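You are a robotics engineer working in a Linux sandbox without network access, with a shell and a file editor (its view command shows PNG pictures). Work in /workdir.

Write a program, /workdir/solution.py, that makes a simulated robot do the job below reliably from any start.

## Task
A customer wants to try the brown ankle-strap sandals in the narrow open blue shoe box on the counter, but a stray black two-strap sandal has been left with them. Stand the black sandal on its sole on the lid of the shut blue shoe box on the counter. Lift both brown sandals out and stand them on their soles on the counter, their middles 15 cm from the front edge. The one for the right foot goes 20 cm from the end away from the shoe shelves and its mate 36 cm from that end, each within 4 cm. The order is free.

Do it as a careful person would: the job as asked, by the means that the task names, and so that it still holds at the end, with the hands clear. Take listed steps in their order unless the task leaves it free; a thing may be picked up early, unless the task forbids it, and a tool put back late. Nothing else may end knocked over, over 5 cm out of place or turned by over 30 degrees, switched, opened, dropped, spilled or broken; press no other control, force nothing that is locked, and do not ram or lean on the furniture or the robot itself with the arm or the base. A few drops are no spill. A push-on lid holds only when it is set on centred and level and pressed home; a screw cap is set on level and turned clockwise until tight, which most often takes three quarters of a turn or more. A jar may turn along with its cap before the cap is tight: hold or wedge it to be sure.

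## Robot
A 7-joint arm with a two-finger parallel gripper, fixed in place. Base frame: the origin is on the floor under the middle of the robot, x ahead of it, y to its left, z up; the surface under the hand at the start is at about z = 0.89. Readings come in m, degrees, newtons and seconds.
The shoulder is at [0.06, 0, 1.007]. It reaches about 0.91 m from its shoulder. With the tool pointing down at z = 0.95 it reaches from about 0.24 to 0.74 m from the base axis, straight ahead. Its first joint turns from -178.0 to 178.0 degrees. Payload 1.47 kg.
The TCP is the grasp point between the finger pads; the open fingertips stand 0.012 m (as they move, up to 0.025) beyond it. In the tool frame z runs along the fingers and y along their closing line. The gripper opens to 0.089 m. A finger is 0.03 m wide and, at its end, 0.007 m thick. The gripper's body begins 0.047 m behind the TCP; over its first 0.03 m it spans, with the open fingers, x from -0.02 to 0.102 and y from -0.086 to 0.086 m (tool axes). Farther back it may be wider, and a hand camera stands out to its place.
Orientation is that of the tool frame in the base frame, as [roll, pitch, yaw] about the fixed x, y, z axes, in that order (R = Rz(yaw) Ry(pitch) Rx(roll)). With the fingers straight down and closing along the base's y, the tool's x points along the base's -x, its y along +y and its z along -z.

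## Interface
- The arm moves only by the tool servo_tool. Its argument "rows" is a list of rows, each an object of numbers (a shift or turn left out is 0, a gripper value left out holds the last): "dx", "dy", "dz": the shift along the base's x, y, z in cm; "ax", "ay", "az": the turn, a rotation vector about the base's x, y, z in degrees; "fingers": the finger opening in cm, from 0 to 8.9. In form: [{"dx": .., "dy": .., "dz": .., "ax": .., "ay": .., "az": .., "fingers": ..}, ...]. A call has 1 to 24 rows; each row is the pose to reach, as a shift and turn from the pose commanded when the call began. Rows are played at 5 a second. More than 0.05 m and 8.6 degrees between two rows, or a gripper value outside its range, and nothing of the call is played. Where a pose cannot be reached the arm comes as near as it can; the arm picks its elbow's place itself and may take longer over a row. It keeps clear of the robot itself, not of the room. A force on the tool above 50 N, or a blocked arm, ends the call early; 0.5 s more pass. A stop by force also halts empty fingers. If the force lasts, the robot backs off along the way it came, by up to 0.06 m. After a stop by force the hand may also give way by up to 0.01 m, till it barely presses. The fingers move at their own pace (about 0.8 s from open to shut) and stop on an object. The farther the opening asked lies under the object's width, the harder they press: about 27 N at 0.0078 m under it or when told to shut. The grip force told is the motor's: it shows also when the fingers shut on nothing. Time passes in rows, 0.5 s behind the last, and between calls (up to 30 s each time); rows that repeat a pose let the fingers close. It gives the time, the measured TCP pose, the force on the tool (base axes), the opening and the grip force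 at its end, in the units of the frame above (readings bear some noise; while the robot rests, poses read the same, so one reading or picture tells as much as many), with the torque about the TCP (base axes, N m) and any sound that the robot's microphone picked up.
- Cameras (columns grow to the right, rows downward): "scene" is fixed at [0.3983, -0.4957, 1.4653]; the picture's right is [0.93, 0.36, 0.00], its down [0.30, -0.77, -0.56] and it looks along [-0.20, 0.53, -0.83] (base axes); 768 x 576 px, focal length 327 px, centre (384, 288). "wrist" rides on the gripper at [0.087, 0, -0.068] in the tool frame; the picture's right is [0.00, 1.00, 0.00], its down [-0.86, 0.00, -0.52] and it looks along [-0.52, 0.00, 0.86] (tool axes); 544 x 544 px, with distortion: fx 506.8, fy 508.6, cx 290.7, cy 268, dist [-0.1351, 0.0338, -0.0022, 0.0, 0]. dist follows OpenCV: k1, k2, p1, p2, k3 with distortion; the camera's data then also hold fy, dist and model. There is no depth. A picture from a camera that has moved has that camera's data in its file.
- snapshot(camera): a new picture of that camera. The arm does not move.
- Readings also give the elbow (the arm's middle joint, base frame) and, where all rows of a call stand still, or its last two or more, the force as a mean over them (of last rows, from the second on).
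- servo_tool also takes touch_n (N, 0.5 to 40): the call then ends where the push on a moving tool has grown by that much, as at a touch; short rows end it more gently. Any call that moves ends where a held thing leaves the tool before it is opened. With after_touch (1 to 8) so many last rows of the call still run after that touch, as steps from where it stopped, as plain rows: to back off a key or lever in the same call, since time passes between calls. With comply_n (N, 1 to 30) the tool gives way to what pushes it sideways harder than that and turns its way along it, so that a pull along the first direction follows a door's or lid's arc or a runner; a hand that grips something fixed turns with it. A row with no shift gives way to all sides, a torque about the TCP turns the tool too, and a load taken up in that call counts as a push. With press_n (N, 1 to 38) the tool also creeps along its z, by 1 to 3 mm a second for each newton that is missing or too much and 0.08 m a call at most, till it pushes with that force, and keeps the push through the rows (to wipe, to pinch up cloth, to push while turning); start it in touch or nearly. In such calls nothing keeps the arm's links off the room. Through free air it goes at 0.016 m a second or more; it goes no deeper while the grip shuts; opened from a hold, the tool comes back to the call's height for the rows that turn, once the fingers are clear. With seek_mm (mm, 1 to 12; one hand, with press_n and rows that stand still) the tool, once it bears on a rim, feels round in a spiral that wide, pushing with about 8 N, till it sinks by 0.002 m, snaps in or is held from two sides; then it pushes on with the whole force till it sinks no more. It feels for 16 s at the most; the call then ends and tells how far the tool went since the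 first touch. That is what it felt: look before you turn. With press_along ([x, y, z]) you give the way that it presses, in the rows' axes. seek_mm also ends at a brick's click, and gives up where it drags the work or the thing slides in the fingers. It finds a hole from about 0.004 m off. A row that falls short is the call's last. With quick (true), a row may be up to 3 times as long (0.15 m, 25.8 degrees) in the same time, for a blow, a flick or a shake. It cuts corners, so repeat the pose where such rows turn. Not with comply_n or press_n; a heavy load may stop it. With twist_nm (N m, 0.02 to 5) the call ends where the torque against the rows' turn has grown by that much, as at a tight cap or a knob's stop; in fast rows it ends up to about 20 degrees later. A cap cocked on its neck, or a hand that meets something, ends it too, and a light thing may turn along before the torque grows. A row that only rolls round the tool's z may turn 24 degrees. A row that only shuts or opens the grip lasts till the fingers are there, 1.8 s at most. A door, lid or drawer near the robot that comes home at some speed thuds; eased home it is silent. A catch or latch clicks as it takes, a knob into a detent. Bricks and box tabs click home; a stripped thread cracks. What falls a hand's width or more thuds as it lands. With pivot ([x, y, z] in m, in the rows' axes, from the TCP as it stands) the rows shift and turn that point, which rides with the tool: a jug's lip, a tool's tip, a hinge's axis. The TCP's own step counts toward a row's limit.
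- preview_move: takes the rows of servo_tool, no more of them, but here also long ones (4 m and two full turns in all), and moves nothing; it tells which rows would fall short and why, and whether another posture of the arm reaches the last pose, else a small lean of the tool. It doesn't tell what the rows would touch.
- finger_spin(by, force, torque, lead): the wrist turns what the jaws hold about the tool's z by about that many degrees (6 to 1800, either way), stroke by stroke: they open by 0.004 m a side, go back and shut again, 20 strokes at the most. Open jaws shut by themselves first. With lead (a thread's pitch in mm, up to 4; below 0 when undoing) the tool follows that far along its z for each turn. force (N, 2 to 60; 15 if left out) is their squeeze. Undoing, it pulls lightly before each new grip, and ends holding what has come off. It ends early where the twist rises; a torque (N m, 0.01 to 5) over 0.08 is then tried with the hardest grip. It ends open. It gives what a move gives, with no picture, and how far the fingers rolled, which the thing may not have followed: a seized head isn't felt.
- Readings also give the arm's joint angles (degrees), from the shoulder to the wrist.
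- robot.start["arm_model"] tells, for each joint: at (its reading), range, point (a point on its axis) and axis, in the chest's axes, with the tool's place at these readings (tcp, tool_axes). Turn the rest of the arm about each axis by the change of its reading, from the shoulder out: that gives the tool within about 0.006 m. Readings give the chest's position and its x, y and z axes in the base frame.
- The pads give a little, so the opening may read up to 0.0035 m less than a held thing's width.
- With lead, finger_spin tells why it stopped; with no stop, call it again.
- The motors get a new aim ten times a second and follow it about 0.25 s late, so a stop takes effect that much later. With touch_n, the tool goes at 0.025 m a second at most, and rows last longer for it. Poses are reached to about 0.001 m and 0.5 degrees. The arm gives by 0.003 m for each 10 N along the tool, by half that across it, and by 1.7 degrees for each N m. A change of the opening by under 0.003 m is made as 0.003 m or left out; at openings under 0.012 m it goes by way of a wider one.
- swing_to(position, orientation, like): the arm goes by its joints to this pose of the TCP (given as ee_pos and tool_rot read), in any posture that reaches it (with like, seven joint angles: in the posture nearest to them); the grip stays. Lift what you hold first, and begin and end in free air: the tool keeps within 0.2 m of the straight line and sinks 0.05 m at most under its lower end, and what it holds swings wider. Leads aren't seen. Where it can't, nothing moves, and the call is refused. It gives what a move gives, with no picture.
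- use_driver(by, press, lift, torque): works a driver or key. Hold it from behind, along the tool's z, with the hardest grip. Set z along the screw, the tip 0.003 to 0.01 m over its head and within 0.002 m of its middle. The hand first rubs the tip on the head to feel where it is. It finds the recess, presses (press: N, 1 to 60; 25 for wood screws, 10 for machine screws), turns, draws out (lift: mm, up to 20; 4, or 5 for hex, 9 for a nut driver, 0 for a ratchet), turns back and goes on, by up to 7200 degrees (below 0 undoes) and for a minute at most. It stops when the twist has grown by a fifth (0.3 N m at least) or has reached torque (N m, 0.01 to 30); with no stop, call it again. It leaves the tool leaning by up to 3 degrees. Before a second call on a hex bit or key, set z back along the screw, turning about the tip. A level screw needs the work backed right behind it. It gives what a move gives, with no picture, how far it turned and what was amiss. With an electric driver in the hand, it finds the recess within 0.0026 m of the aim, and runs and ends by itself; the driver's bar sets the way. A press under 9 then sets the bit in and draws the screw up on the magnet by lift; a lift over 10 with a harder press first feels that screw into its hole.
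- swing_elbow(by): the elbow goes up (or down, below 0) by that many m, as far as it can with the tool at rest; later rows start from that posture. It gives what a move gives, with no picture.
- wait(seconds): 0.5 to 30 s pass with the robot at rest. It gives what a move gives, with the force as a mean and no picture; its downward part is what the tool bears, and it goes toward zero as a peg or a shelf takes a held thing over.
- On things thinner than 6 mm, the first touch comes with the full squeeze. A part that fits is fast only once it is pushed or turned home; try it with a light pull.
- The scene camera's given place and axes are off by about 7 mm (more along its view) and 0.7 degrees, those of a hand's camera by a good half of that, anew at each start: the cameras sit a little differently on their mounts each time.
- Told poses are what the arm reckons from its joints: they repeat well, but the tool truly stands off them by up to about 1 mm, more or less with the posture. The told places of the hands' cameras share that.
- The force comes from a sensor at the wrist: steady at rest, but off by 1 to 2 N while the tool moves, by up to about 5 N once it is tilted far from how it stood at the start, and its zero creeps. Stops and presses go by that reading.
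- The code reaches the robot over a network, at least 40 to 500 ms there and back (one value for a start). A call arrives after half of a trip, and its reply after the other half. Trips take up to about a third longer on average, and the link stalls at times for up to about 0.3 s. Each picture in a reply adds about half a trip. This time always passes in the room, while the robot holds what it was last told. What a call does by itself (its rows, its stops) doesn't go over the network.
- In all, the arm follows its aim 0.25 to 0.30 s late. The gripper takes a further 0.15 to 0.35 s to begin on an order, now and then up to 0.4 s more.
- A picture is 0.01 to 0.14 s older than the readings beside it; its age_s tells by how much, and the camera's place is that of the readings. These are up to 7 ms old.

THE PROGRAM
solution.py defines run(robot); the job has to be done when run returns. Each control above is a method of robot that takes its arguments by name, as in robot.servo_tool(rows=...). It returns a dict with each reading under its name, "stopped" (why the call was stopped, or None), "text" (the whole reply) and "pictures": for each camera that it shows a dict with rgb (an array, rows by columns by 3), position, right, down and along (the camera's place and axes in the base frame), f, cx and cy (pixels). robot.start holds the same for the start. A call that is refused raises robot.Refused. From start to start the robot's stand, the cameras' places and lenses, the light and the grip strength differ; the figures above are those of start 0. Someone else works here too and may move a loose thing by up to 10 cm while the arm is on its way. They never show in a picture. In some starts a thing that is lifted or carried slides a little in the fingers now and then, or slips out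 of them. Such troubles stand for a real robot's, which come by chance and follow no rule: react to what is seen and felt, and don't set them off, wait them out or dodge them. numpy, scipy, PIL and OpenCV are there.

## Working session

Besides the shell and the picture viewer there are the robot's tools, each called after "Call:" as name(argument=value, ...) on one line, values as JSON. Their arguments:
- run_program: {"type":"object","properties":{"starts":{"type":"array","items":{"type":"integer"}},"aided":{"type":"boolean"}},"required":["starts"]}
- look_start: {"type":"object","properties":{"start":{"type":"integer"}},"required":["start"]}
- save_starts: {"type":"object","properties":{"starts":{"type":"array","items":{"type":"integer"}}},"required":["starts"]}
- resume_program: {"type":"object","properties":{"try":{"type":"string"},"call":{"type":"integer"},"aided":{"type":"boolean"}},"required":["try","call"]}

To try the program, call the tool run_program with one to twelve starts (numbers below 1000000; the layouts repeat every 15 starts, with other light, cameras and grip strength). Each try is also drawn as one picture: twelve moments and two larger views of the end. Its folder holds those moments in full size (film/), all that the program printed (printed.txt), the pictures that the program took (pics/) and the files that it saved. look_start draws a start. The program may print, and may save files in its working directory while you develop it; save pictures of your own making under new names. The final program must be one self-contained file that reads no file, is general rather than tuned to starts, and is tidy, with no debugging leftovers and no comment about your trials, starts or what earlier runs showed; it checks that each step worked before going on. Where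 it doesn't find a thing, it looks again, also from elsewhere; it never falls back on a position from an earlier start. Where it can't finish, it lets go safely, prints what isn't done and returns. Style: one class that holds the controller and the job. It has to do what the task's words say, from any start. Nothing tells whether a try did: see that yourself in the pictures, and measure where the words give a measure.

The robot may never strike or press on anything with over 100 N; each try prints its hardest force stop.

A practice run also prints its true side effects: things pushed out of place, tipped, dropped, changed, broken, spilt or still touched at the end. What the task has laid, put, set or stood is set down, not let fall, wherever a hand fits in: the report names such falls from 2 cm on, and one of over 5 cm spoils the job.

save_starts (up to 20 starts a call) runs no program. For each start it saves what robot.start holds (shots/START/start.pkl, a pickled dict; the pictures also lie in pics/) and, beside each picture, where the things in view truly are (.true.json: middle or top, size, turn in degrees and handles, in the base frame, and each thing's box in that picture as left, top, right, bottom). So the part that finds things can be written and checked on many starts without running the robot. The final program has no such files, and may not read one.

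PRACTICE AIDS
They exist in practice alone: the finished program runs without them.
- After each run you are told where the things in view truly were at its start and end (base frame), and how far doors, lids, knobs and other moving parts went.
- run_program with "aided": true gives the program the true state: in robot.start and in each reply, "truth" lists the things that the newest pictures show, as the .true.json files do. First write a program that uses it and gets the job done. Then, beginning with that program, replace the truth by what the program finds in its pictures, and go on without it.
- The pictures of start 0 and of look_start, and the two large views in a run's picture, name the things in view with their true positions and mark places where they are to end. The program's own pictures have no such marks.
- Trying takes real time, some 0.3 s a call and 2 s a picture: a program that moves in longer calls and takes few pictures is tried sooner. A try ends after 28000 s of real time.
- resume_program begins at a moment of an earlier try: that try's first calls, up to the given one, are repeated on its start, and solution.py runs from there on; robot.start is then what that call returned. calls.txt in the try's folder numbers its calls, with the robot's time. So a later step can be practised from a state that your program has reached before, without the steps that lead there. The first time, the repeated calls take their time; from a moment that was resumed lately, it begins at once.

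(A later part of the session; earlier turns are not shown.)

View /workdir/v/a.jpg

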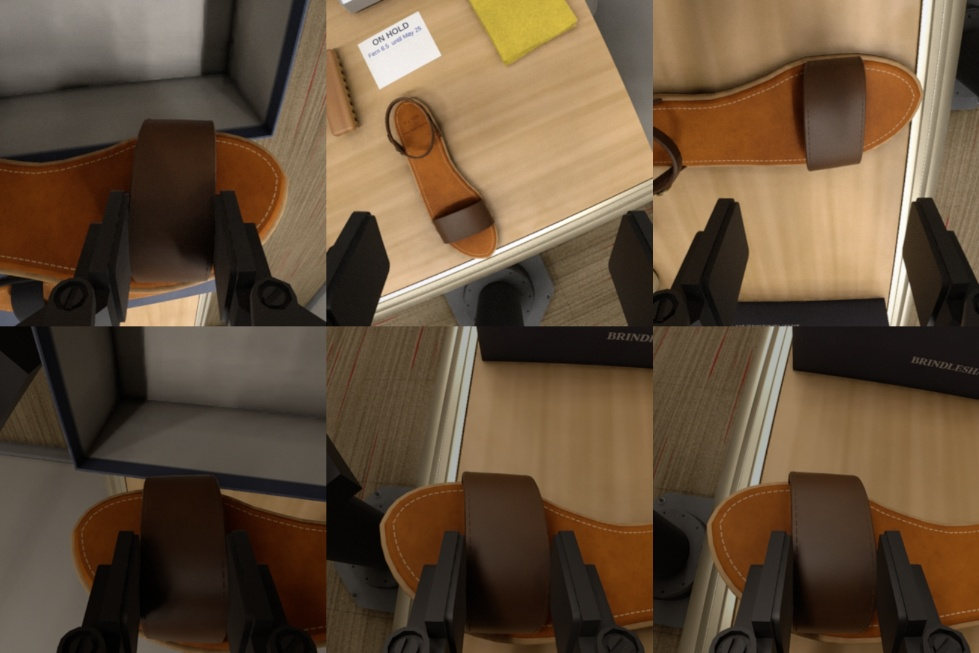

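Call:
run_program(starts=[1058,2059,3060,40061,50062,60063,170064,280065,390066,510067,720068,930069])

```text
start 1058: the program ran to its end; ended at 185 s after 116 calls; force stops 0; side effects: none; picture: runs/023_start1058/film.png
truly, at the start (base frame, m): black two-strap sandal middle [0.58, -0.283, 1.016], turned -135.0 degrees; 168 by 300 mm shoe box lid middle [0.75, -0.113, 0.974], turned -135.0 degrees; walnut ankle-strap sandal middle [0.551, -0.313, 0.931], turned 135.0 degrees; stock counter top [1.004, -0.141, 0.89], turned -135.0 degrees; walnut ankle-strap sandal middle [0.61, -0.254, 0.931], turned 135.0 degrees; old sale sticker middle [0.649, -0.06, 0.988], turned -125.0 degrees; harbour sandal box middle [0.58, -0.283, 0.94], turned -135.0 degrees
truly, at the end (base frame, m): black two-strap sandal middle [0.748, -0.108, 1.014], turned 138.0 degrees; 168 by 300 mm shoe box lid middle [0.75, -0.113, 0.974], turned -135.0 degrees; walnut ankle-strap sandal middle [0.376, -0.418, 0.916], turned 133.0 degrees; stock counter top [1.004, -0.141, 0.89], turned -135.0 degrees; walnut ankle-strap sandal middle [0.265, -0.544, 0.916], turned 136.0 degrees; crepe suede brush middle [0.527, -0.534, 0.905], turned -51.0 degrees; new hold card middle [0.47, -0.626, 0.89], turned -131.0 degrees; foam applicator middle [0.591, -0.47, 0.903]; harbour sandal box middle [0.58, -0.285, 0.94], turned -135.0 degrees; dust cloth middle [0.325, -0.742, 0.893], its own corners [[0.317, -0.657, 0.891], [0.313, -0.66, 0.893], [0.315, -0.663, 0.894], [0.321, -0.662, 0.896]], 27% lying open; VOID stamp middle [0.658, -0.587, 0.929], turned -130.0 degrees
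truly, parts that move: printer power switch turns from -12 (shut) to 12 (open) degrees: 12 at the start, 12 to 12 on the way, 12 at the end; print key slides from 0 (shut) to 3 (open) mm: -0 at the start, -0 to -0 on the way, -0 at the end; clear key slides from 0 (shut) to 3 (open) mm: -0 at the start, -0 to -0 on the way, -0 at the end; markdown dial turns from -45 (shut) to 45 (open) degrees: -45 at the start, -45 to -45 on the way, -45 at the end; scanner trigger slides from 0 (shut) to 5 (open) mm: -0 at the start, -0 to -0 on the way, -0 at the end
Done: the black sandal on the lid of the shut box
Done: the right brown sandal on the counter
Done: the left brown sandal on the counter

start 2059: the program ran to its end; ended at 183 s after 116 calls; force stops 0; side effects: none; picture: runs/023_start2059/film.png
truly, at the start (base frame, m): black two-strap sandal middle [0.51, -0.283, 1.016], turned -135.0 degrees; 168 by 300 mm shoe box lid middle [0.679, -0.113, 0.974], turned -135.0 degrees; walnut ankle-strap sandal middle [0.48, -0.313, 0.931], turned 135.0 degrees; stock counter top [0.933, -0.141, 0.89], turned -135.0 degrees; walnut ankle-strap sandal middle [0.539, -0.254, 0.931], turned 135.0 degrees; harbour sandal box middle [0.509, -0.283, 0.94], turned -135.0 degrees; old sale sticker middle [0.578, -0.06, 0.988], turned -125.0 degrees; foam applicator middle [0.52, -0.47, 0.903]; crepe suede brush middle [0.456, -0.534, 0.905], turned -51.0 degrees
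truly, at the end (base frame, m): black two-strap sandal middle [0.678, -0.112, 1.014], turned 137.0 degrees; 168 by 300 mm shoe box lid middle [0.679, -0.113, 0.974], turned -135.0 degrees; walnut ankle-strap sandal middle [0.309, -0.425, 0.916], turned 134.0 degrees; stock counter top [0.933, -0.141, 0.89], turned -135.0 degrees; walnut ankle-strap sandal middle [0.185, -0.548, 0.916], turned 135.0 degrees; crepe suede brush middle [0.456, -0.534, 0.905], turned -51.0 degrees; new hold card middle [0.4, -0.626, 0.89], turned -131.0 degrees; foam applicator middle [0.52, -0.47, 0.903]; harbour sandal box middle [0.509, -0.282, 0.94], turned -135.0 degrees; dust cloth middle [0.255, -0.742, 0.893], its own corners [[0.246, -0.657, 0.891], [0.242, -0.661, 0.893], [0.244, -0.663, 0.894], [0.25, -0.662, 0.896]], 27% lying open; VOID stamp middle [0.587, -0.587, 0.929], turned -130.0 degrees
truly, parts that move: printer power switch turns from -12 (shut) to 12 (open) degrees: 12 at the start, 12 to 12 on the way, 12 at the end; print key slides from 0 (shut) to 3 (open) mm: -0 at the start, -0 to -0 on the way, -0 at the end; clear key slides from 0 (shut) to 3 (open) mm: -0 at the start, -0 to -0 on the way, -0 at the end; scanner trigger slides from 0 (shut) to 5 (open) mm: -0 at the start, -0 to -0 on the way, -0 at the end
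Done: the black sandal on the lid of the shut box
Done: the right brown sandal on the counter
Done: the left brown sandal on the counter

start 3060: the program ran to its end; ended at 189 s after 113 calls; force stops 0; side effects: none; picture: runs/023_start3060/film.png
truly, at the start (base frame, m): black two-strap sandal middle [0.474, -0.247, 1.016], turned -135.0 degrees; 168 by 300 mm shoe box lid middle [0.643, -0.078, 0.974], turned -135.0 degrees; walnut ankle-strap sandal middle [0.445, -0.277, 0.931], turned 135.0 degrees; stock counter top [0.898, -0.106, 0.89], turned -135.0 degrees; walnut ankle-strap sandal middle [0.504, -0.219, 0.931], turned 135.0 degrees; crepe suede brush middle [0.421, -0.498, 0.905], turned -51.0 degrees; harbour sandal box middle [0.474, -0.247, 0.94], turned -135.0 degrees; foam applicator middle [0.484, -0.435, 0.903]; new hold card middle [0.364, -0.59, 0.89], turned -131.0 degrees; top care unit drawer middle [0.305, -0.475, 0.761], slid to 0.0 (shut 0.0, open 0.465); dust cloth middle [0.219, -0.707, 0.893], its own corners [[0.211, -0.622, 0.891], [0.207, -0.625, 0.893], [0.209, -0.627, 0.894], [0.215, -0.626, 0.896]], 27% lying open; VOID stamp middle [0.552, -0.551, 0.929], turned -130.0 degrees
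truly, at the end (base frame, m): black two-strap sandal middle [0.645, -0.077, 1.014], turned 136.0 degrees; 168 by 300 mm shoe box lid middle [0.643, -0.078, 0.974], turned -135.0 degrees; walnut ankle-strap sandal middle [0.272, -0.382, 0.916], turned 134.0 degrees; stock counter top [0.898, -0.106, 0.89], turned -135.0 degrees; walnut ankle-strap sandal middle [0.155, -0.511, 0.916], turned 136.0 degrees; crepe suede brush middle [0.421, -0.498, 0.905], turned -51.0 degrees; new hold card middle [0.364, -0.59, 0.89], turned -131.0 degrees; foam applicator middle [0.484, -0.435, 0.903]; harbour sandal box middle [0.474, -0.248, 0.94], turned -135.0 degrees; dust cloth middle [0.219, -0.707, 0.893], its own corners [[0.211, -0.622, 0.891], [0.207, -0.625, 0.893], [0.209, -0.627, 0.894], [0.215, -0.626, 0.896]], 27% lying open; VOID stamp middle [0.552, -0.551, 0.929], turned -130.0 degrees
truly, parts that move: top care unit drawer slides from 0 (shut) to 465 (open) mm: 0 at the start, 0 to 0 on the way, 0 at the end; printer power switch turns from -12 (shut) to 12 (open) degrees: 12 at the start, 12 to 12 on the way, 12 at the end; print key slides from 0 (shut) to 3 (open) mm: -0 at the start, -0 to -0 on the way, -0 at the end; clear key slides from 0 (shut) to 3 (open) mm: -0 at the start, -0 to -0 on the way, -0 at the end; markdown dial turns from -45 (shut) to 45 (open) degrees: -45 at the start, -45 to -45 on the way, -45 at the end; scanner trigger slides from 0 (shut) to 5 (open) mm: -0 at the start, -0 to -0 on the way, -0 at the end
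Done: the black sandal on the lid of the shut box
Done: the right brown sandal on the counter
Done: the left brown sandal on the counter

start 40061: the program ran to its end; ended at 208 s after 113 calls; force stops 0; side effects: none; picture: runs/023_start40061/film.png
truly, at the start (base frame, m): black two-strap sandal middle [0.58, -0.283, 1.016], turned -135.0 degrees; 168 by 300 mm shoe box lid middle [0.75, -0.113, 0.974], turned -135.0 degrees; walnut ankle-strap sandal middle [0.551, -0.313, 0.931], turned 135.0 degrees; stock counter top [1.004, -0.141, 0.89], turned -135.0 degrees; walnut ankle-strap sandal middle [0.61, -0.254, 0.931], turned 135.0 degrees; old sale sticker middle [0.649, -0.06, 0.988], turned -125.0 degrees
truly, at the end (base frame, m): black two-strap sandal middle [0.749, -0.11, 1.014], turned 136.0 degrees; 168 by 300 mm shoe box lid middle [0.75, -0.113, 0.974], turned -135.0 degrees; walnut ankle-strap sandal middle [0.377, -0.414, 0.916], turned 135.0 degrees; stock counter top [1.004, -0.141, 0.89], turned -135.0 degrees; walnut ankle-strap sandal middle [0.259, -0.547, 0.916], turned 136.0 degrees; crepe suede brush middle [0.527, -0.534, 0.905], turned -51.0 degrees; new hold card middle [0.47, -0.626, 0.89], turned -131.0 degrees; foam applicator middle [0.591, -0.47, 0.903]; harbour sandal box middle [0.58, -0.282, 0.94], turned -135.0 degrees; dust cloth middle [0.325, -0.742, 0.893], its own corners [[0.317, -0.657, 0.891], [0.313, -0.66, 0.893], [0.315, -0.663, 0.894], [0.321, -0.662, 0.896]], 27% lying open; VOID stamp middle [0.658, -0.587, 0.929], turned -130.0 degrees
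truly, parts that move: top care unit drawer slides from 0 (shut) to 465 (open) mm: 0 at the start, 0 to 0 on the way, 0 at the end; printer power switch turns from -12 (shut) to 12 (open) degrees: 12 at the start, 12 to 12 on the way, 12 at the end; print key slides from 0 (shut) to 3 (open) mm: -0 at the start, -0 to -0 on the way, -0 at the end; markdown dial turns from -45 (shut) to 45 (open) degrees: -45 at the start, -45 to -45 on the way, -45 at the end; clear key slides from 0 (shut) to 3 (open) mm: -0 at the start, -0 to -0 on the way, -0 at the end; scanner trigger slides from 0 (shut) to 5 (open) mm: -0 at the start, -0 to -0 on the way, -0 at the end
Done: the black sandal on the lid of the shut box
Done: the right brown sandal on the counter
Done: the left brown sandal on the counter

start 50062: the program ran to its end; ended at 184 s after 113 calls; force stops 0; side effects: none; picture: runs/023_start50062/film.png
truly, at the start (base frame, m): black two-strap sandal middle [0.51, -0.283, 1.016], turned -135.0 degrees; 168 by 300 mm shoe box lid middle [0.679, -0.113, 0.974], turned -135.0 degrees; walnut ankle-strap sandal middle [0.48, -0.313, 0.931], turned 135.0 degrees; stock counter top [0.933, -0.141, 0.89], turned -135.0 degrees; walnut ankle-strap sandal middle [0.539, -0.254, 0.931], turned 135.0 degrees
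truly, at the end (base frame, m): black two-strap sandal middle [0.68, -0.114, 1.014], turned 136.0 degrees; 168 by 300 mm shoe box lid middle [0.679, -0.113, 0.974], turned -135.0 degrees; walnut ankle-strap sandal middle [0.307, -0.424, 0.916], turned 134.0 degrees; stock counter top [0.933, -0.141, 0.89], turned -135.0 degrees; walnut ankle-strap sandal middle [0.184, -0.548, 0.916], turned 136.0 degrees; crepe suede brush middle [0.456, -0.534, 0.905], turned -51.0 degrees; new hold card middle [0.4, -0.626, 0.89], turned -131.0 degrees; foam applicator middle [0.52, -0.47, 0.903]; harbour sandal box middle [0.509, -0.284, 0.94], turned -135.0 degrees; dust cloth middle [0.255, -0.742, 0.893], its own corners [[0.246, -0.657, 0.891], [0.242, -0.661, 0.893], [0.244, -0.663, 0.894], [0.25, -0.662, 0.896]], 27% lying open
truly, parts that move: scanner trigger slides from 0 (shut) to 5 (open) mm: -0 at the start, -0 to -0 on the way, -0 at the end
Done: the black sandal on the lid of the shut box
Done: the right brown sandal on the counter
Done: the left brown sandal on the counter

start 60063: the program ran to its end; ended at 225 s after 116 calls; force stops 0; side effects: none; picture: runs/023_start60063/film.png
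truly, at the start (base frame, m): black two-strap sandal middle [0.474, -0.247, 1.016], turned -135.0 degrees; 168 by 300 mm shoe box lid middle [0.643, -0.078, 0.974], turned -135.0 degrees; walnut ankle-strap sandal middle [0.445, -0.277, 0.931], turned 135.0 degrees; stock counter top [0.898, -0.106, 0.89], turned -135.0 degrees; walnut ankle-strap sandal middle [0.504, -0.219, 0.931], turned 135.0 degrees; old sale sticker middle [0.543, -0.025, 0.988], turned -125.0 degrees; fern sandal box middle [0.643, -0.078, 0.938], turned -135.0 degrees
truly, at the end (base frame, m): black two-strap sandal middle [0.647, -0.075, 1.014], turned 140.0 degrees; 168 by 300 mm shoe box lid middle [0.643, -0.078, 0.974], turned -135.0 degrees; walnut ankle-strap sandal middle [0.271, -0.39, 0.916], turned 134.0 degrees; stock counter top [0.898, -0.106, 0.89], turned -135.0 degrees; walnut ankle-strap sandal middle [0.154, -0.511, 0.916], turned 135.0 degrees; crepe suede brush middle [0.421, -0.498, 0.905], turned -51.0 degrees; new hold card middle [0.364, -0.59, 0.89], turned -131.0 degrees; foam applicator middle [0.484, -0.435, 0.903]; harbour sandal box middle [0.475, -0.251, 0.94], turned -135.0 degrees; dust cloth middle [0.219, -0.707, 0.893], its own corners [[0.211, -0.622, 0.891], [0.207, -0.625, 0.893], [0.209, -0.627, 0.894], [0.215, -0.626, 0.896]], 27% lying open
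truly, parts that move: print key slides from 0 (shut) to 3 (open) mm: -0 at the start, -0 to -0 on the way, -0 at the end; scanner trigger slides from 0 (shut) to 5 (open) mm: -0 at the start, -0 to -0 on the way, -0 at the end; printer power switch turns from -12 (shut) to 12 (open) degrees: 12 at the start, 12 to 12 on the way, 12 at the end
Done: the black sandal on the lid of the shut box
Done: the right brown sandal on the counter
Done: the left brown sandal on the counter

start 170064: the program ran to its end; ended at 214 s after 130 calls; force stops 0; side effects: none; picture: runs/023_start170064/film.png
truly, at the start (base frame, m): black two-strap sandal middle [0.474, -0.247, 1.016], turned -135.0 degrees; 168 by 300 mm shoe box lid middle [0.643, -0.078, 0.974], turned -135.0 degrees; walnut ankle-strap sandal middle [0.445, -0.277, 0.931], turned 135.0 degrees; stock counter top [0.898, -0.106, 0.89], turned -135.0 degrees; walnut ankle-strap sandal middle [0.504, -0.219, 0.931], turned 135.0 degrees; crepe suede brush middle [0.421, -0.498, 0.905], turned -51.0 degrees; harbour sandal box middle [0.474, -0.247, 0.94], turned -135.0 degrees; new hold card middle [0.364, -0.59, 0.89], turned -131.0 degrees; foam applicator middle [0.484, -0.435, 0.903]; top care unit drawer middle [0.305, -0.475, 0.761], slid to 0.0 (shut 0.0, open 0.465); dust cloth middle [0.219, -0.707, 0.893], its own corners [[0.211, -0.622, 0.891], [0.207, -0.625, 0.893], [0.209, -0.627, 0.894], [0.215, -0.626, 0.896]], 27% lying open
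truly, at the end (base frame, m): black two-strap sandal middle [0.649, -0.08, 1.014], turned -44.0 degrees; 168 by 300 mm shoe box lid middle [0.644, -0.078, 0.974], turned -135.0 degrees; walnut ankle-strap sandal middle [0.271, -0.382, 0.916], turned 135.0 degrees; stock counter top [0.898, -0.106, 0.89], turned -135.0 degrees; walnut ankle-strap sandal middle [0.159, -0.509, 0.916], turned 135.0 degrees; crepe suede brush middle [0.421, -0.498, 0.905], turned -51.0 degrees; new hold card middle [0.364, -0.59, 0.89], turned -131.0 degrees; foam applicator middle [0.484, -0.435, 0.903]; harbour sandal box middle [0.475, -0.246, 0.94], turned -135.0 degrees; dust cloth middle [0.219, -0.707, 0.893], its own corners [[0.211, -0.622, 0.891], [0.207, -0.625, 0.893], [0.209, -0.627, 0.894], [0.215, -0.626, 0.896]], 27% lying open; VOID stamp middle [0.552, -0.551, 0.929], turned -130.0 degrees; parcel scale tare button middle [0.326, -0.786, 0.954], slid to -0.0 (shut 0.0, open 0.002)
truly, parts that move: top care unit drawer slides from 0 (shut) to 465 (open) mm: 0 at the start, 0 to 0 on the way, 0 at the end; printer power switch turns from -12 (shut) to 12 (open) degrees: 12 at the start, 12 to 12 on the way, 12 at the end; print key slides from 0 (shut) to 3 (open) mm: -0 at the start, -0 to -0 on the way, -0 at the end; clear key slides from 0 (shut) to 3 (open) mm: -0 at the start, -0 to -0 on the way, -0 at the end; markdown dial turns from -45 (shut) to 45 (open) degrees: -45 at the start, -45 to -45 on the way, -45 at the end; parcel scale tare button slides from 0 (shut) to 2 (open) mm: -0 at the start, -0 to -0 on the way, -0 at the end
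Done: the black sandal on the lid of the shut box
Done: the right brown sandal on the counter
Done: the left brown sandal on the counter

start 280065: the program ran to its end; ended at 232 s after 113 calls; force stops 0; side effects: none; picture: runs/023_start280065/film.png
truly, at the start (base frame, m): black two-strap sandal middle [0.474, -0.247, 1.016], turned -135.0 degrees; 168 by 300 mm shoe box lid middle [0.643, -0.078, 0.974], turned -135.0 degrees; walnut ankle-strap sandal middle [0.445, -0.277, 0.931], turned 135.0 degrees; stock counter top [0.898, -0.106, 0.89], turned -135.0 degrees; walnut ankle-strap sandal middle [0.504, -0.219, 0.931], turned 135.0 degrees; crepe suede brush middle [0.421, -0.498, 0.905], turned -51.0 degrees; new hold card middle [0.364, -0.59, 0.89], turned -131.0 degrees; foam applicator middle [0.484, -0.435, 0.903]; harbour sandal box middle [0.474, -0.247, 0.94], turned -135.0 degrees; dust cloth middle [0.219, -0.707, 0.893], its own corners [[0.211, -0.622, 0.891], [0.207, -0.625, 0.893], [0.209, -0.627, 0.894], [0.215, -0.626, 0.896]], 27% lying open; VOID stamp middle [0.552, -0.551, 0.929], turned -130.0 degrees
truly, at the end (base frame, m): black two-strap sandal middle [0.643, -0.075, 1.014], turned 135.0 degrees; 168 by 300 mm shoe box lid middle [0.643, -0.078, 0.974], turned -135.0 degrees; walnut ankle-strap sandal middle [0.273, -0.381, 0.916], turned 135.0 degrees; stock counter top [0.898, -0.106, 0.89], turned -135.0 degrees; walnut ankle-strap sandal middle [0.151, -0.514, 0.916], turned 134.0 degrees; crepe suede brush middle [0.421, -0.498, 0.905], turned -51.0 degrees; new hold card middle [0.364, -0.59, 0.89], turned -131.0 degrees; foam applicator middle [0.484, -0.435, 0.903]; harbour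 sandal box middle [0.474, -0.248, 0.94], turned -135.0 degrees; dust cloth middle [0.219, -0.707, 0.893], its own corners [[0.211, -0.622, 0.891], [0.207, -0.625, 0.893], [0.209, -0.627, 0.894], [0.215, -0.626, 0.896]], 27% lying open; VOID stamp middle [0.552, -0.551, 0.929], turned -130.0 degrees
truly, parts that move: printer power switch turns from -12 (shut) to 12 (open) degrees: 12 at the start, 12 to 12 on the way, 12 at the end; print key slides from 0 (shut) to 3 (open) mm: -0 at the start, -0 to -0 on the way, -0 at the end; clear key slides from 0 (shut) to 3 (open) mm: -0 at the start, -0 to -0 on the way, -0 at the end
Done: the black sandal on the lid of the shut box
Done: the right brown sandal on the counter
Done: the left brown sandal on the counter

start 390066: the program ran to its end; ended at 205 s after 114 calls; force stops 0; side effects: none; picture: runs/023_start390066/film.png
truly, at the start (base frame, m): black two-strap sandal middle [0.474, -0.247, 1.016], turned -135.0 degrees; 168 by 300 mm shoe box lid middle [0.643, -0.078, 0.974], turned -135.0 degrees; walnut ankle-strap sandal middle [0.445, -0.277, 0.931], turned 135.0 degrees; stock counter top [0.898, -0.106, 0.89], turned -135.0 degrees; walnut ankle-strap sandal middle [0.504, -0.219, 0.931], turned 135.0 degrees; harbour sandal box middle [0.474, -0.247, 0.94], turned -135.0 degrees; old sale sticker middle [0.543, -0.025, 0.988], turned -125.0 degrees; foam applicator middle [0.484, -0.435, 0.903]; crepe suede brush middle [0.421, -0.498, 0.905], turned -51.0 degrees
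truly, at the end (base frame, m): black two-strap sandal middle [0.643, -0.074, 1.014], turned 137.0 degrees; 168 by 300 mm shoe box lid middle [0.644, -0.078, 0.974], turned -135.0 degrees; walnut ankle-strap sandal middle [0.275, -0.385, 0.916], turned 133.0 degrees; stock counter top [0.898, -0.106, 0.89], turned -135.0 degrees; walnut ankle-strap sandal middle [0.156, -0.506, 0.916], turned 137.0 degrees; crepe suede brush middle [0.421, -0.498, 0.905], turned -51.0 degrees; new hold card middle [0.364, -0.59, 0.89], turned -131.0 degrees; foam applicator middle [0.484, -0.435, 0.903]; harbour sandal box middle [0.473, -0.249, 0.94], turned -135.0 degrees; dust cloth middle [0.219, -0.707, 0.893], its own corners [[0.211, -0.622, 0.891], [0.207, -0.625, 0.893], [0.209, -0.627, 0.894], [0.215, -0.626, 0.896]], 27% lying open
truly, parts that move: printer power switch turns from -12 (shut) to 12 (open) degrees: 12 at the start, 12 to 12 on the way, 12 at the end; print key slides from 0 (shut) to 3 (open) mm: -0 at the start, -0 to -0 on the way, -0 at the end; clear key slides from 0 (shut) to 3 (open) mm: -0 at the start, -0 to -0 on the way, -0 at the end; markdown dial turns from -45 (shut) to 45 (open) degrees: -45 at the start, -45 to -45 on the way, -45 at the end; scanner trigger slides from 0 (shut) to 5 (open) mm: -0 at the start, -0 to -0 on the way, -0 at the end
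Done: the black sandal on the lid of the shut box
Done: the right brown sandal on the counter
Done: the left brown sandal on the counter

start 510067: the program ran to its end; ended at 192 s after 113 calls; force stops 0; side effects: none; picture: runs/023_start510067/film.png
truly, at the start (base frame, m): black two-strap sandal middle [0.51, -0.283, 1.016], turned -135.0 degrees; 168 by 300 mm shoe box lid middle [0.679, -0.113, 0.974], turned -135.0 degrees; walnut ankle-strap sandal middle [0.48, -0.313, 0.931], turned 135.0 degrees; stock counter top [0.933, -0.141, 0.89], turned -135.0 degrees; walnut ankle-strap sandal middle [0.539, -0.254, 0.931], turned 135.0 degrees; harbour sandal box middle [0.509, -0.283, 0.94], turned -135.0 degrees; crepe suede brush middle [0.456, -0.534, 0.905], turned -51.0 degrees; foam applicator middle [0.52, -0.47, 0.903]; new hold card middle [0.4, -0.626, 0.89], turned -131.0 degrees; old sale sticker middle [0.578, -0.06, 0.988], turned -125.0 degrees; VOID stamp middle [0.587, -0.587, 0.929], turned -130.0 degrees; top care unit drawer middle [0.34, -0.51, 0.761], slid to 0.0 (shut 0.0, open 0.465)
truly, at the end (base frame, m): black two-strap sandal middle [0.686, -0.115, 1.014], turned 136.0 degrees; 168 by 300 mm shoe box lid middle [0.679, -0.113, 0.974], turned -135.0 degrees; walnut ankle-strap sandal middle [0.31, -0.427, 0.916], turned 134.0 degrees; stock counter top [0.933, -0.141, 0.89], turned -135.0 degrees; walnut ankle-strap sandal middle [0.186, -0.55, 0.916], turned 136.0 degrees; crepe suede brush middle [0.456, -0.534, 0.905], turned -51.0 degrees; new hold card middle [0.4, -0.626, 0.89], turned -131.0 degrees; foam applicator middle [0.52, -0.47, 0.903]; harbour sandal box middle [0.511,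 -0.285, 0.94], turned -135.0 degrees; dust cloth middle [0.255, -0.742, 0.893], its own corners [[0.246, -0.657, 0.891], [0.242, -0.661, 0.893], [0.244, -0.663, 0.894], [0.25, -0.662, 0.896]], 27% lying open; VOID stamp middle [0.587, -0.587, 0.929], turned -130.0 degrees
truly, parts that move: top care unit drawer slides from 0 (shut) to 465 (open) mm: 0 at the start, 0 to 0 on the way, 0 at the end; printer power switch turns from -12 (shut) to 12 (open) degrees: 12 at the start, 12 to 12 on the way, 12 at the end; print key slides from 0 (shut) to 3 (open) mm: -0 at the start, -0 to -0 on the way, -0 at the end; printer lid turns from 0 (shut) to 100 (open) degrees: -0 at the start, -0 to -0 on the way, -0 at the end; scanner trigger slides from 0 (shut) to 5 (open) mm: -0 at the start, -0 to -0 on the way, -0 at the end
Done: the black sandal on the lid of the shut box
Done: the right brown sandal on the counter
Done: the left brown sandal on the counter

start 720068: the program ran to its end; ended at 216 s after 113 calls; force stops 0; side effects: none; picture: runs/023_start720068/film.png
truly, at the start (base frame, m): black two-strap sandal middle [0.58, -0.283, 1.016], turned -135.0 degrees; 168 by 300 mm shoe box lid middle [0.75, -0.113, 0.974], turned -135.0 degrees; walnut ankle-strap sandal middle [0.551, -0.313, 0.931], turned 135.0 degrees; stock counter top [1.004, -0.141, 0.89], turned -135.0 degrees; walnut ankle-strap sandal middle [0.61, -0.254, 0.931], turned 135.0 degrees; old sale sticker middle [0.649, -0.06, 0.988], turned -125.0 degrees
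truly, at the end (base frame, m): black two-strap sandal middle [0.751, -0.112, 1.014], turned 136.0 degrees; 168 by 300 mm shoe box lid middle [0.75, -0.113, 0.974], turned -135.0 degrees; walnut ankle-strap sandal middle [0.381, -0.424, 0.916], turned 133.0 degrees; stock counter top [1.004, -0.141, 0.89], turned -135.0 degrees; walnut ankle-strap sandal middle [0.262, -0.545, 0.916], turned 135.0 degrees; crepe suede brush middle [0.527, -0.534, 0.905], turned -51.0 degrees; new hold card middle [0.47, -0.626, 0.89], turned -131.0 degrees; foam applicator middle [0.591, -0.47, 0.903]; harbour sandal box middle [0.58, -0.284, 0.94], turned -135.0 degrees; dust cloth middle [0.325, -0.742, 0.893], its own corners [[0.317, -0.657, 0.891], [0.313, -0.66, 0.893], [0.315, -0.663, 0.894], [0.321, -0.662, 0.896]], 27% lying open; VOID stamp middle [0.658, -0.587, 0.929], turned -130.0 degrees; parcel scale tare button middle [0.433, -0.821, 0.954], slid to -0.0 (shut 0.0, open 0.002)
truly, parts that move: top care unit drawer slides from 0 (shut) to 465 (open) mm: 0 at the start, 0 to 0 on the way, 0 at the end; printer power switch turns from -12 (shut) to 12 (open) degrees: 12 at the start, 12 to 12 on the way, 12 at the end; print key slides from 0 (shut) to 3 (open) mm: -0 at the start, -0 to -0 on the way, -0 at the end; clear key slides from 0 (shut) to 3 (open) mm: -0 at the start, -0 to -0 on the way, -0 at the end; markdown dial turns from -45 (shut) to 45 (open) degrees: -45 at the start, -45 to -45 on the way, -45 at the end; scanner trigger slides from 0 (shut) to 5 (open) mm: -0 at the start, -0 to -0 on the way, -0 at the end; parcel scale tare button slides from 0 (shut) to 2 (open) mm: -0 at the start, -0 to -0 on the way, -0 at the end
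Done: the black sandal on the lid of the shut box
Done: the right brown sandal on the counter
Done: the left brown sandal on the counter

start 930069: the program ran to its end; ended at 188 s after 113 calls; force stops 0; side effects: none; picture: runs/023_start930069/film.png
truly, at the start (base frame, m): black two-strap sandal middle [0.474, -0.247, 1.016], turned -135.0 degrees; 168 by 300 mm shoe box lid middle [0.643, -0.078, 0.974], turned -135.0 degrees; walnut ankle-strap sandal middle [0.445, -0.277, 0.931], turned 135.0 degrees; stock counter top [0.898, -0.106, 0.89], turned -135.0 degrees; walnut ankle-strap sandal middle [0.504, -0.219, 0.931], turned 135.0 degrees; harbour sandal box middle [0.474, -0.247, 0.94], turned -135.0 degrees; old sale sticker middle [0.543, -0.025, 0.988], turned -125.0 degrees; foam applicator middle [0.484, -0.435, 0.903]; crepe suede brush middle [0.421, -0.498, 0.905], turned -51.0 degrees
truly, at the end (base frame, m): black two-strap sandal middle [0.646, -0.079, 1.014], turned 136.0 degrees; 168 by 300 mm shoe box lid middle [0.643, -0.078, 0.974], turned -135.0 degrees; walnut ankle-strap sandal middle [0.273, -0.393, 0.916], turned 133.0 degrees; stock counter top [0.898, -0.106, 0.89], turned -135.0 degrees; walnut ankle-strap sandal middle [0.152, -0.513, 0.916], turned 135.0 degrees; crepe suede brush middle [0.421, -0.498, 0.905], turned -51.0 degrees; new hold card middle [0.364, -0.59, 0.89], turned -131.0 degrees; foam applicator middle [0.484, -0.435, 0.903]; harbour sandal box middle [0.472, -0.251, 0.94], turned -136.0 degrees; dust cloth middle [0.219, -0.707, 0.893], its own corners [[0.211, -0.622, 0.891], [0.207, -0.625, 0.893], [0.209, -0.627, 0.894], [0.215, -0.626, 0.896]], 27% lying open
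truly, parts that move: printer power switch turns from -12 (shut) to 12 (open) degrees: 12 at the start, 12 to 12 on the way, 12 at the end; print key slides from 0 (shut) to 3 (open) mm: -0 at the start, -0 to -0 on the way, -0 at the end
Done: the black sandal on the lid of the shut box
Done: the right brown sandal on the counter
Done: the left brown sandal on the counter
```

```bash
cd /workdir && cat seq.sh && ./seq.sh 023; ls runs/023_start170064; cat runs/023_start170064/printed.txt; cmp solution.py sol.py && echo same; wc -l solution.py
```

```text
#!/bin/sh
for d in runs/$1_*; do printf "%s " ${d#*start}; awk '{c=$NF; sub("servo_tool","S",c); sub("swing_to","w",c); sub("snapshot",".",c); printf "%s", c} END{print ""}' $d/calls.txt | sed 's/w\./o/g'; done
1058 oooooooooooowS.S.SS.S.S.SSSoooooowS.S.SS.S..S.S.SSSSoooooowS.S.SS.S.S.SSSSooooooooo
170064 oooooooooooowS.S.SS.S.S.SSSoooooowS.S.SS.SSSooowS.S.SS.S.S.SSSSoooooowS.S.SS.S.S.SSSSooooooooo
2059 oooooooooooowS.S.SS.S.S.SSSoooooowS.S.SS.S.S.SSSSoooooowS.S.SS.S..S.S.SSSSooooooooo
280065 oooooooooooowS.S.SS.S.S.SSSoooooowS.S.SS.S.S.SSSSoooooowS.S.SS.S.S.SSSSooooooooo
3060 oooooooooooowS.S.SS.S.S.SSSoooooowS.S.SS.S.S.SSSSoooooowS.S.SS.S.S.SSSSooooooooo
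390066 oooooooooooowS.S.SS.S.S.SSSoooooowS.S.SS.S.S.SSSSoooooowS.S.SS.S.S.SSSSooooooooo
40061 oooooooooooowS.S.SS.S.S.SSSoooooowS.S.SS.S.S.SSSSoooooowS.S.SS.S.S.SSSSooooooooo
50062 oooooooooooowS.S.SS.S.S.SSSoooooowS.S.SS.S.S.SSSSoooooowS.S.SS.S.S.SSSSooooooooo
510067 oooooooooooowS.S.SS.S.S.SSSoooooowS.S.SS.S.S.SSSSoooooowS.S.SS.S.S.SSSSooooooooo
60063 oooooooooooowS.S.SS.S.S.SSSoooooowS.S.SS.S..S.S.SSSSoooooowS.S.SS.S.S.SSSSooooooooo
720068 oooooooooooowS.S.SS.S.S.SSSoooooowS.S.SS.S.S.SSSSoooooowS.S.SS.S.S.SSSSooooooooo
930069 oooooooooooowS.S.SS.S.S.SSSoooooowS.S.SS.S.S.SSSSoooooowS.S.SS.S.S.SSSSooooooooo
calls.txt
film
film.png
pics
printed.txt
solution.py
Done: the black sandal on the lid of the shut box
Done: the right brown sandal on the counter
Done: the left brown sandal on the counter
same
1136 solution.py
```

View /workdir/runs/023_start170064/film.png

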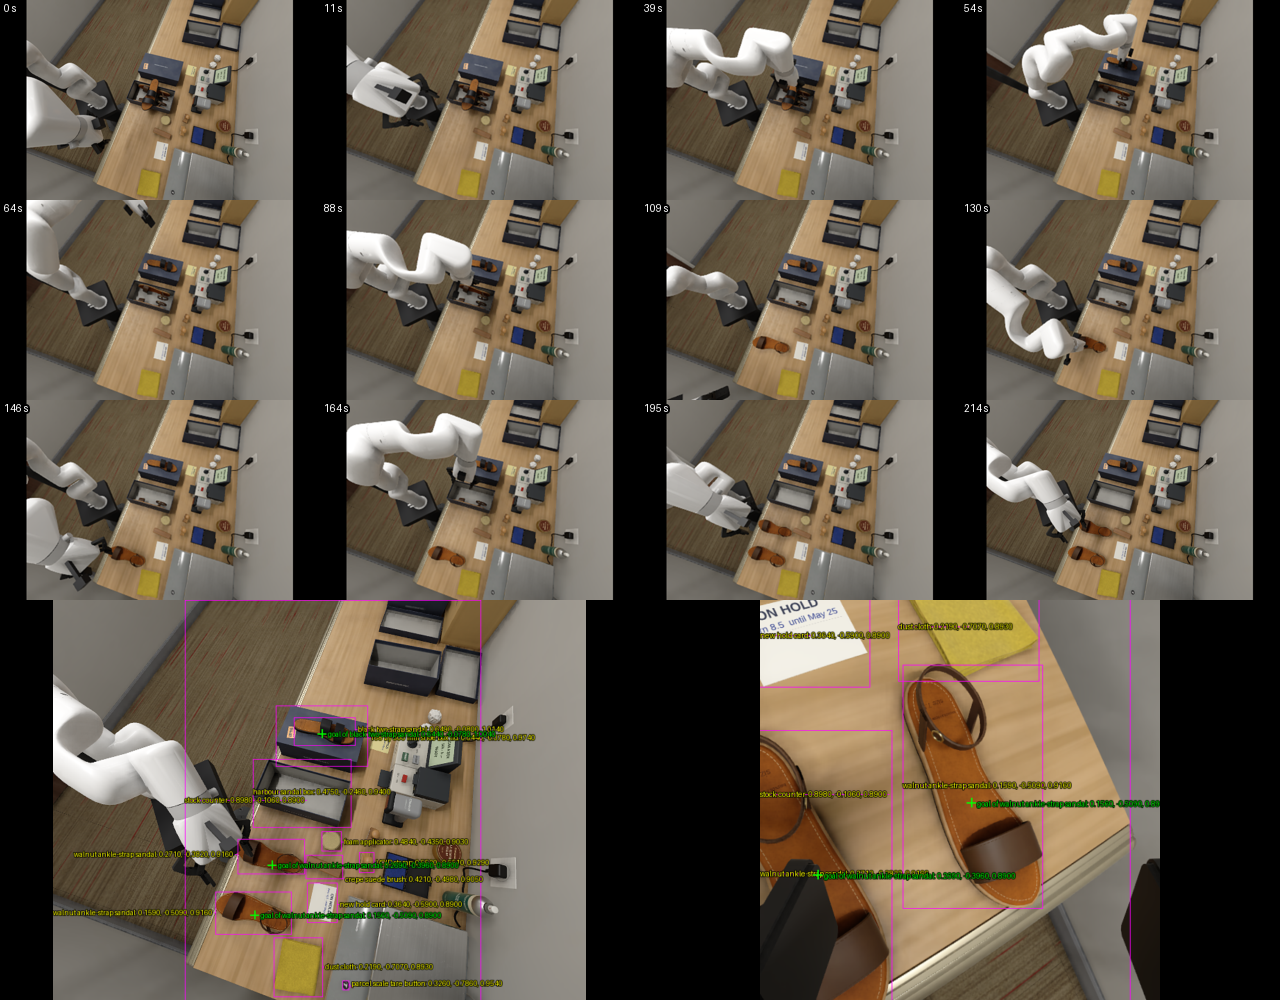

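```bash
cd /workdir && sed -n 56,80p runs/023_start170064/calls.txt; ls runs/023_start170064/pics | grep png | sed -n 20,60p | tr '\n' ' '; echo; for s in 1058 2059 60063; do echo == $s; ls runs/023_start$s/pics | grep png | tr '\n' ' '; echo; done; grep -n "def carry" -A75 solution.py | head -150
```

```text
56 94.0 s snapshot
57 95.7 s servo_tool
58 98.2 s servo_tool
59 98.3 s snapshot
60 102.2 s servo_tool
61 103.9 s servo_tool
62 105.7 s servo_tool
63 109.1 s swing_to
64 109.2 s snapshot
65 110.9 s swing_to
66 110.9 s snapshot
67 113.3 s swing_to
68 113.3 s snapshot
69 121.4 s swing_to
70 122.6 s servo_tool
71 122.7 s snapshot
72 127.5 s servo_tool
73 127.5 s snapshot
74 129.9 s servo_tool
75 130.9 s servo_tool
76 130.9 s snapshot
77 132.4 s servo_tool
78 132.4 s snapshot
79 135.5 s servo_tool
80 135.6 s snapshot
049_wrist.png 052_wrist.png 054_wrist.png 057_wrist.png 059_wrist.png 061_wrist.png 065_wrist.png 068_wrist.png 071_wrist.png 078_wrist.png 080_wrist.png 082_wrist.png 086_wrist.png 088_wrist.png 092_wrist.png 094_wrist.png 096_wrist.png 103_wrist.png 106_wrist.png 108_wrist.png 110_wrist.png 113_wrist.png 115_wrist.png 119_wrist.png 121_wrist.png 125_wrist.png 127_wrist.png 130_wrist.png 136_wrist.png 139_wrist.png 141_wrist.png 143_wrist.png 145_wrist.png 148_wrist.png 150_wrist.png 152_wrist.png 154_wrist.png 
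== 1058
000_scene.png 000_wrist.png 002_wrist.png 005_wrist.png 007_wrist.png 009_wrist.png 012_wrist.png 014_wrist.png 017_wrist.png 019_wrist.png 021_wrist.png 024_wrist.png 026_wrist.png 028_wrist.png 032_wrist.png 035_wrist.png 038_wrist.png 041_wrist.png 043_wrist.png 049_wrist.png 052_wrist.png 054_wrist.png 057_wrist.png 059_wrist.png 061_wrist.png 065_wrist.png 068_wrist.png 071_wrist.png 074_wrist.png 075_wrist.png 077_wrist.png 079_wrist.png 087_wrist.png 089_wrist.png 091_wrist.png 094_wrist.png 096_wrist.png 098_wrist.png 102_wrist.png 104_wrist.png 108_wrist.png 110_wrist.png 113_wrist.png 120_wrist.png 122_wrist.png 124_wrist.png 127_wrist.png 129_wrist.png 131_wrist.png 134_wrist.png 136_wrist.png 138_wrist.png 
== 2059
000_scene.png 000_wrist.png 002_wrist.png 005_wrist.png 007_wrist.png 009_wrist.png 012_wrist.png 014_wrist.png 017_wrist.png 019_wrist.png 021_wrist.png 024_wrist.png 026_wrist.png 028_wrist.png 032_wrist.png 035_wrist.png 038_wrist.png 041_wrist.png 043_wrist.png 049_wrist.png 051_wrist.png 054_wrist.png 056_wrist.png 059_wrist.png 061_wrist.png 065_wrist.png 068_wrist.png 071_wrist.png 074_wrist.png 076_wrist.png 084_wrist.png 086_wrist.png 088_wrist.png 091_wrist.png 093_wrist.png 095_wrist.png 099_wrist.png 101_wrist.png 105_wrist.png 107_wrist.png 108_wrist.png 111_wrist.png 113_wrist.png 120_wrist.png 122_wrist.png 124_wrist.png 127_wrist.png 129_wrist.png 131_wrist.png 134_wrist.png 136_wrist.png 138_wrist.png 
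== 60063
000_scene.png 000_wrist.png 002_wrist.png 005_wrist.png 007_wrist.png 010_wrist.png 012_wrist.png 015_wrist.png 018_wrist.png 020_wrist.png 023_wrist.png 026_wrist.png 028_wrist.png 031_wrist.png 035_wrist.png 038_wrist.png 041_wrist.png 044_wrist.png 046_wrist.png 053_wrist.png 055_wrist.png 057_wrist.png 060_wrist.png 062_wrist.png 065_wrist.png 069_wrist.png 072_wrist.png 075_wrist.png 078_wrist.png 079_wrist.png 081_wrist.png 083_wrist.png 091_wrist.png 093_wrist.png 095_wrist.png 098_wrist.png 100_wrist.png 102_wrist.png 106_wrist.png 108_wrist.png 112_wrist.png 114_wrist.png 117_wrist.png 124_wrist.png 126_wrist.png 128_wrist.png 131_wrist.png 133_wrist.png 135_wrist.png 138_wrist.png 140_wrist.png 142_wrist.png 
1023:    def carry(self, sandal):
1024-        """Carry the held sandal to its place and lower it till it rests, planning anew whenever it slides.
1025-
1026-        If the lid has gone or the sandal won't come to rest there, it goes to a free spot for the while.
1027-        """
1028-        to_goal = True
1029-        for attempt in range(7):
1030-            if not (plan := self.watch() and self.plan(sandal, [self.hold], to_goal and attempt < 5)):
1031-                break
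1032-            arrived = self.move_by_way_of(plan.way)
1033-            if not (view := self.watch()):
1034-                break
1035-            if plan.spot[2, 3] > TOP + 0.05 and not self.lid_below(view):
1036-                to_goal = False
1037-            elif arrived and near(plan.end @ inv(self.hold.pose), plan.rest, 0.012, 8):
1038-                self.feel_toward(frame(-0.015 * Z) @ plan.low, force=6)
1039-                if not self.watch():
1040-                    break
1041-                if near(sandal.pose, plan.rest, 0.016, 13) or near(sandal.pose, plan.spot, 0.016, 13):
1042-                    self.release()
1043-                    break
1044-                self.move_by_way_of(plan.way[-1:], step=0.015)
1045-        if self.held:
1046-            self.let_go()
1047-
1048-    def release(self):
1049-        """Open the fingers and draw them back."""
1050-        self.set_fingers(self.hold.opening)
1051-        self.held.lost_at = None
1052-        self.held = None
1053-        self.move_by_way_of([self.tool @ frame(-0.06 * Z)], step=0.015)
1054-
1055-    def let_go(self):
1056-        """Lower the held sandal onto whatever is below it, and release it there."""
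1057-        self.feel_toward(frame((TOP - self.tool[2, 3]) * Z) @ self.tool)
1058-        self.held.pose = self.tool @ inv(self.hold.pose)
1059-        self.release()
1060-
1061-    # ---------------------------------------------------------------- the job
1062-
1063-    def in_place(self, name):
1064-        """Whether a sandal, as last seen, stands on its sole where it belongs, and didn't just fall there."""
1065-        sandal = self.things[name]
1066-        if sandal.pose is None or sandal.lost_at is not None:
1067-            return False
1068-        if name == "black" and self.things["shut box"].pose is None:
1069-            return False
1070-        local = inv(self.goal(name)) @ sandal.pose
1071-        if local[2, 2] < np.cos(np.radians(8)) or abs(local[2, 3]) > 0.01:
1072-            return False
1073-        if name == "black":
1074-            return np.all(abs(apply(local, sandal.corners)[:, :2]) < np.array(BOXES["shut box"][:2]) / 2 + 0.005)
1075-        return np.hypot(*local[:2, 3]) < 0.026
1076-
1077-    def must_wait(self, sandal):
1078-        """Whether another sandal lies on this one or in its place, and so has to go first."""
1079-        for other in self.known(but=sandal.name):
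1080-            if other.kind != "box" and other.pose[2, 3] > sandal.pose[2, 3] + 0.01:
1081-                if any(self.distance(sandal.blocks, frame(up * Z) @ sandal.pose, apply(other.pose, other.corners)) == 0
1082-                       for up in (0.03, 0.06, 0.09)):
1083-                    return True
1084-        return not self.spots(sandal, final=True) and not self.in_the_way(sandal.name, sandal.pose)
1085-
1086-    def relocate(self, name):
1087-        """One attempt at taking a sandal to its place. False if there is no way to at present."""
1088-        if name == "black" and not self.locate("shut box"):
1089-            return False
1090-        sandal = self.things[name]
1091-        plan = None if self.must_wait(sandal) else self.plan_for(sandal)
1092-        if plan is None:
1093-            return False
1094-        if self.pick(sandal, plan):
1095-            self.carry(sandal)
1096-        else:
1097-            sandal.misses.append(plan.grasp.pose)
1098-        return True
```

```bash
cd /workdir && python3 - <<'E'
from PIL import Image, ImageDraw
rows=[('170064',['068','071','078','080']),('1058',['068','071','074','075']),('2059',['101','105','107','108']),('60063',['072','075','078','079'])]
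W=320
im=Image.new('RGB',(4*W,4*W))
for r,(s,ns) in enumerate(rows):
    for c,n in enumerate(ns):
        p=Image.open(f'runs/023_start{s}/pics/{n}_wrist.png').convert('RGB').resize((W,W))
        ImageDraw.Draw(p).text((4,4),f'{s} {n}',fill=(0,255,0))
        im.paste(p,(c*W,r*W))
im.save('/tmp/last_check.png')
E
grep -n "def watch" -A45 solution.py
```

```text
1001:    def watch(self):
1002-        """See how the sandal now sits in the fingers. Gives the view, or None if the sandal has slipped out."""
1003-        sandal, hold = self.held, self.hold
1004-        sandal.pose = self.tool @ inv(hold.pose)
1005-        if self.state["grip_width"] < 0.35 * hold.width:
1006-            sandal.lost_at = frame((TOP + 0.05 - sandal.pose[2, 3]) * Z) @ sandal.pose
1007-            self.held = sandal.pose = None
1008-            return None
1009-        view = self.snapshot()
1010-        views = [self.unsquashed(view)]
1011-        old, new = [fit(sandal, sandal.pose, views, [view.depth]) for fit in (self.judge, self.refine)]
1012-        if new.good and new.quality > old.quality + 0.05:
1013-            sandal.pose, hold.pose = new.pose, inv(new.pose) @ self.tool
1014-        return view
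1015-
1016-    def lid_below(self, view):
1017-        """Whether the view past the held sandal, as far as it can tell, shows the lid where it was."""
1018-        lid = self.things["shut box"]
1019-        sight = cv2.erode(self.clear_sight(view, lid.name), np.ones((15, 15)))
1020-        fit = self.judge(lid, lid.pose, [view], [sight])
1021-        return fit.quality > 0.55 or fit.seen < 3000
1022-
1023-    def carry(self, sandal):
1024-        """Carry the held sandal to its place and lower it till it rests, planning anew whenever it slides.
1025-
1026-        If the lid has gone or the sandal won't come to rest there, it goes to a free spot for the while.
1027-        """
1028-        to_goal = True
1029-        for attempt in range(7):
1030-            if not (plan := self.watch() and self.plan(sandal, [self.hold], to_goal and attempt < 5)):
1031-                break
1032-            arrived = self.move_by_way_of(plan.way)
1033-            if not (view := self.watch()):
1034-                break
1035-            if plan.spot[2, 3] > TOP + 0.05 and not self.lid_below(view):
1036-                to_goal = False
1037-            elif arrived and near(plan.end @ inv(self.hold.pose), plan.rest, 0.012, 8):
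1038-                self.feel_toward(frame(-0.015 * Z) @ plan.low, force=6)
1039-                if not self.watch():
1040-                    break
1041-                if near(sandal.pose, plan.rest, 0.016, 13) or near(sandal.pose, plan.spot, 0.016, 13):
1042-                    self.release()
1043-                    break
1044-                self.move_by_way_of(plan.way[-1:], step=0.015)
1045-        if self.held:
1046-            self.let_go()
```

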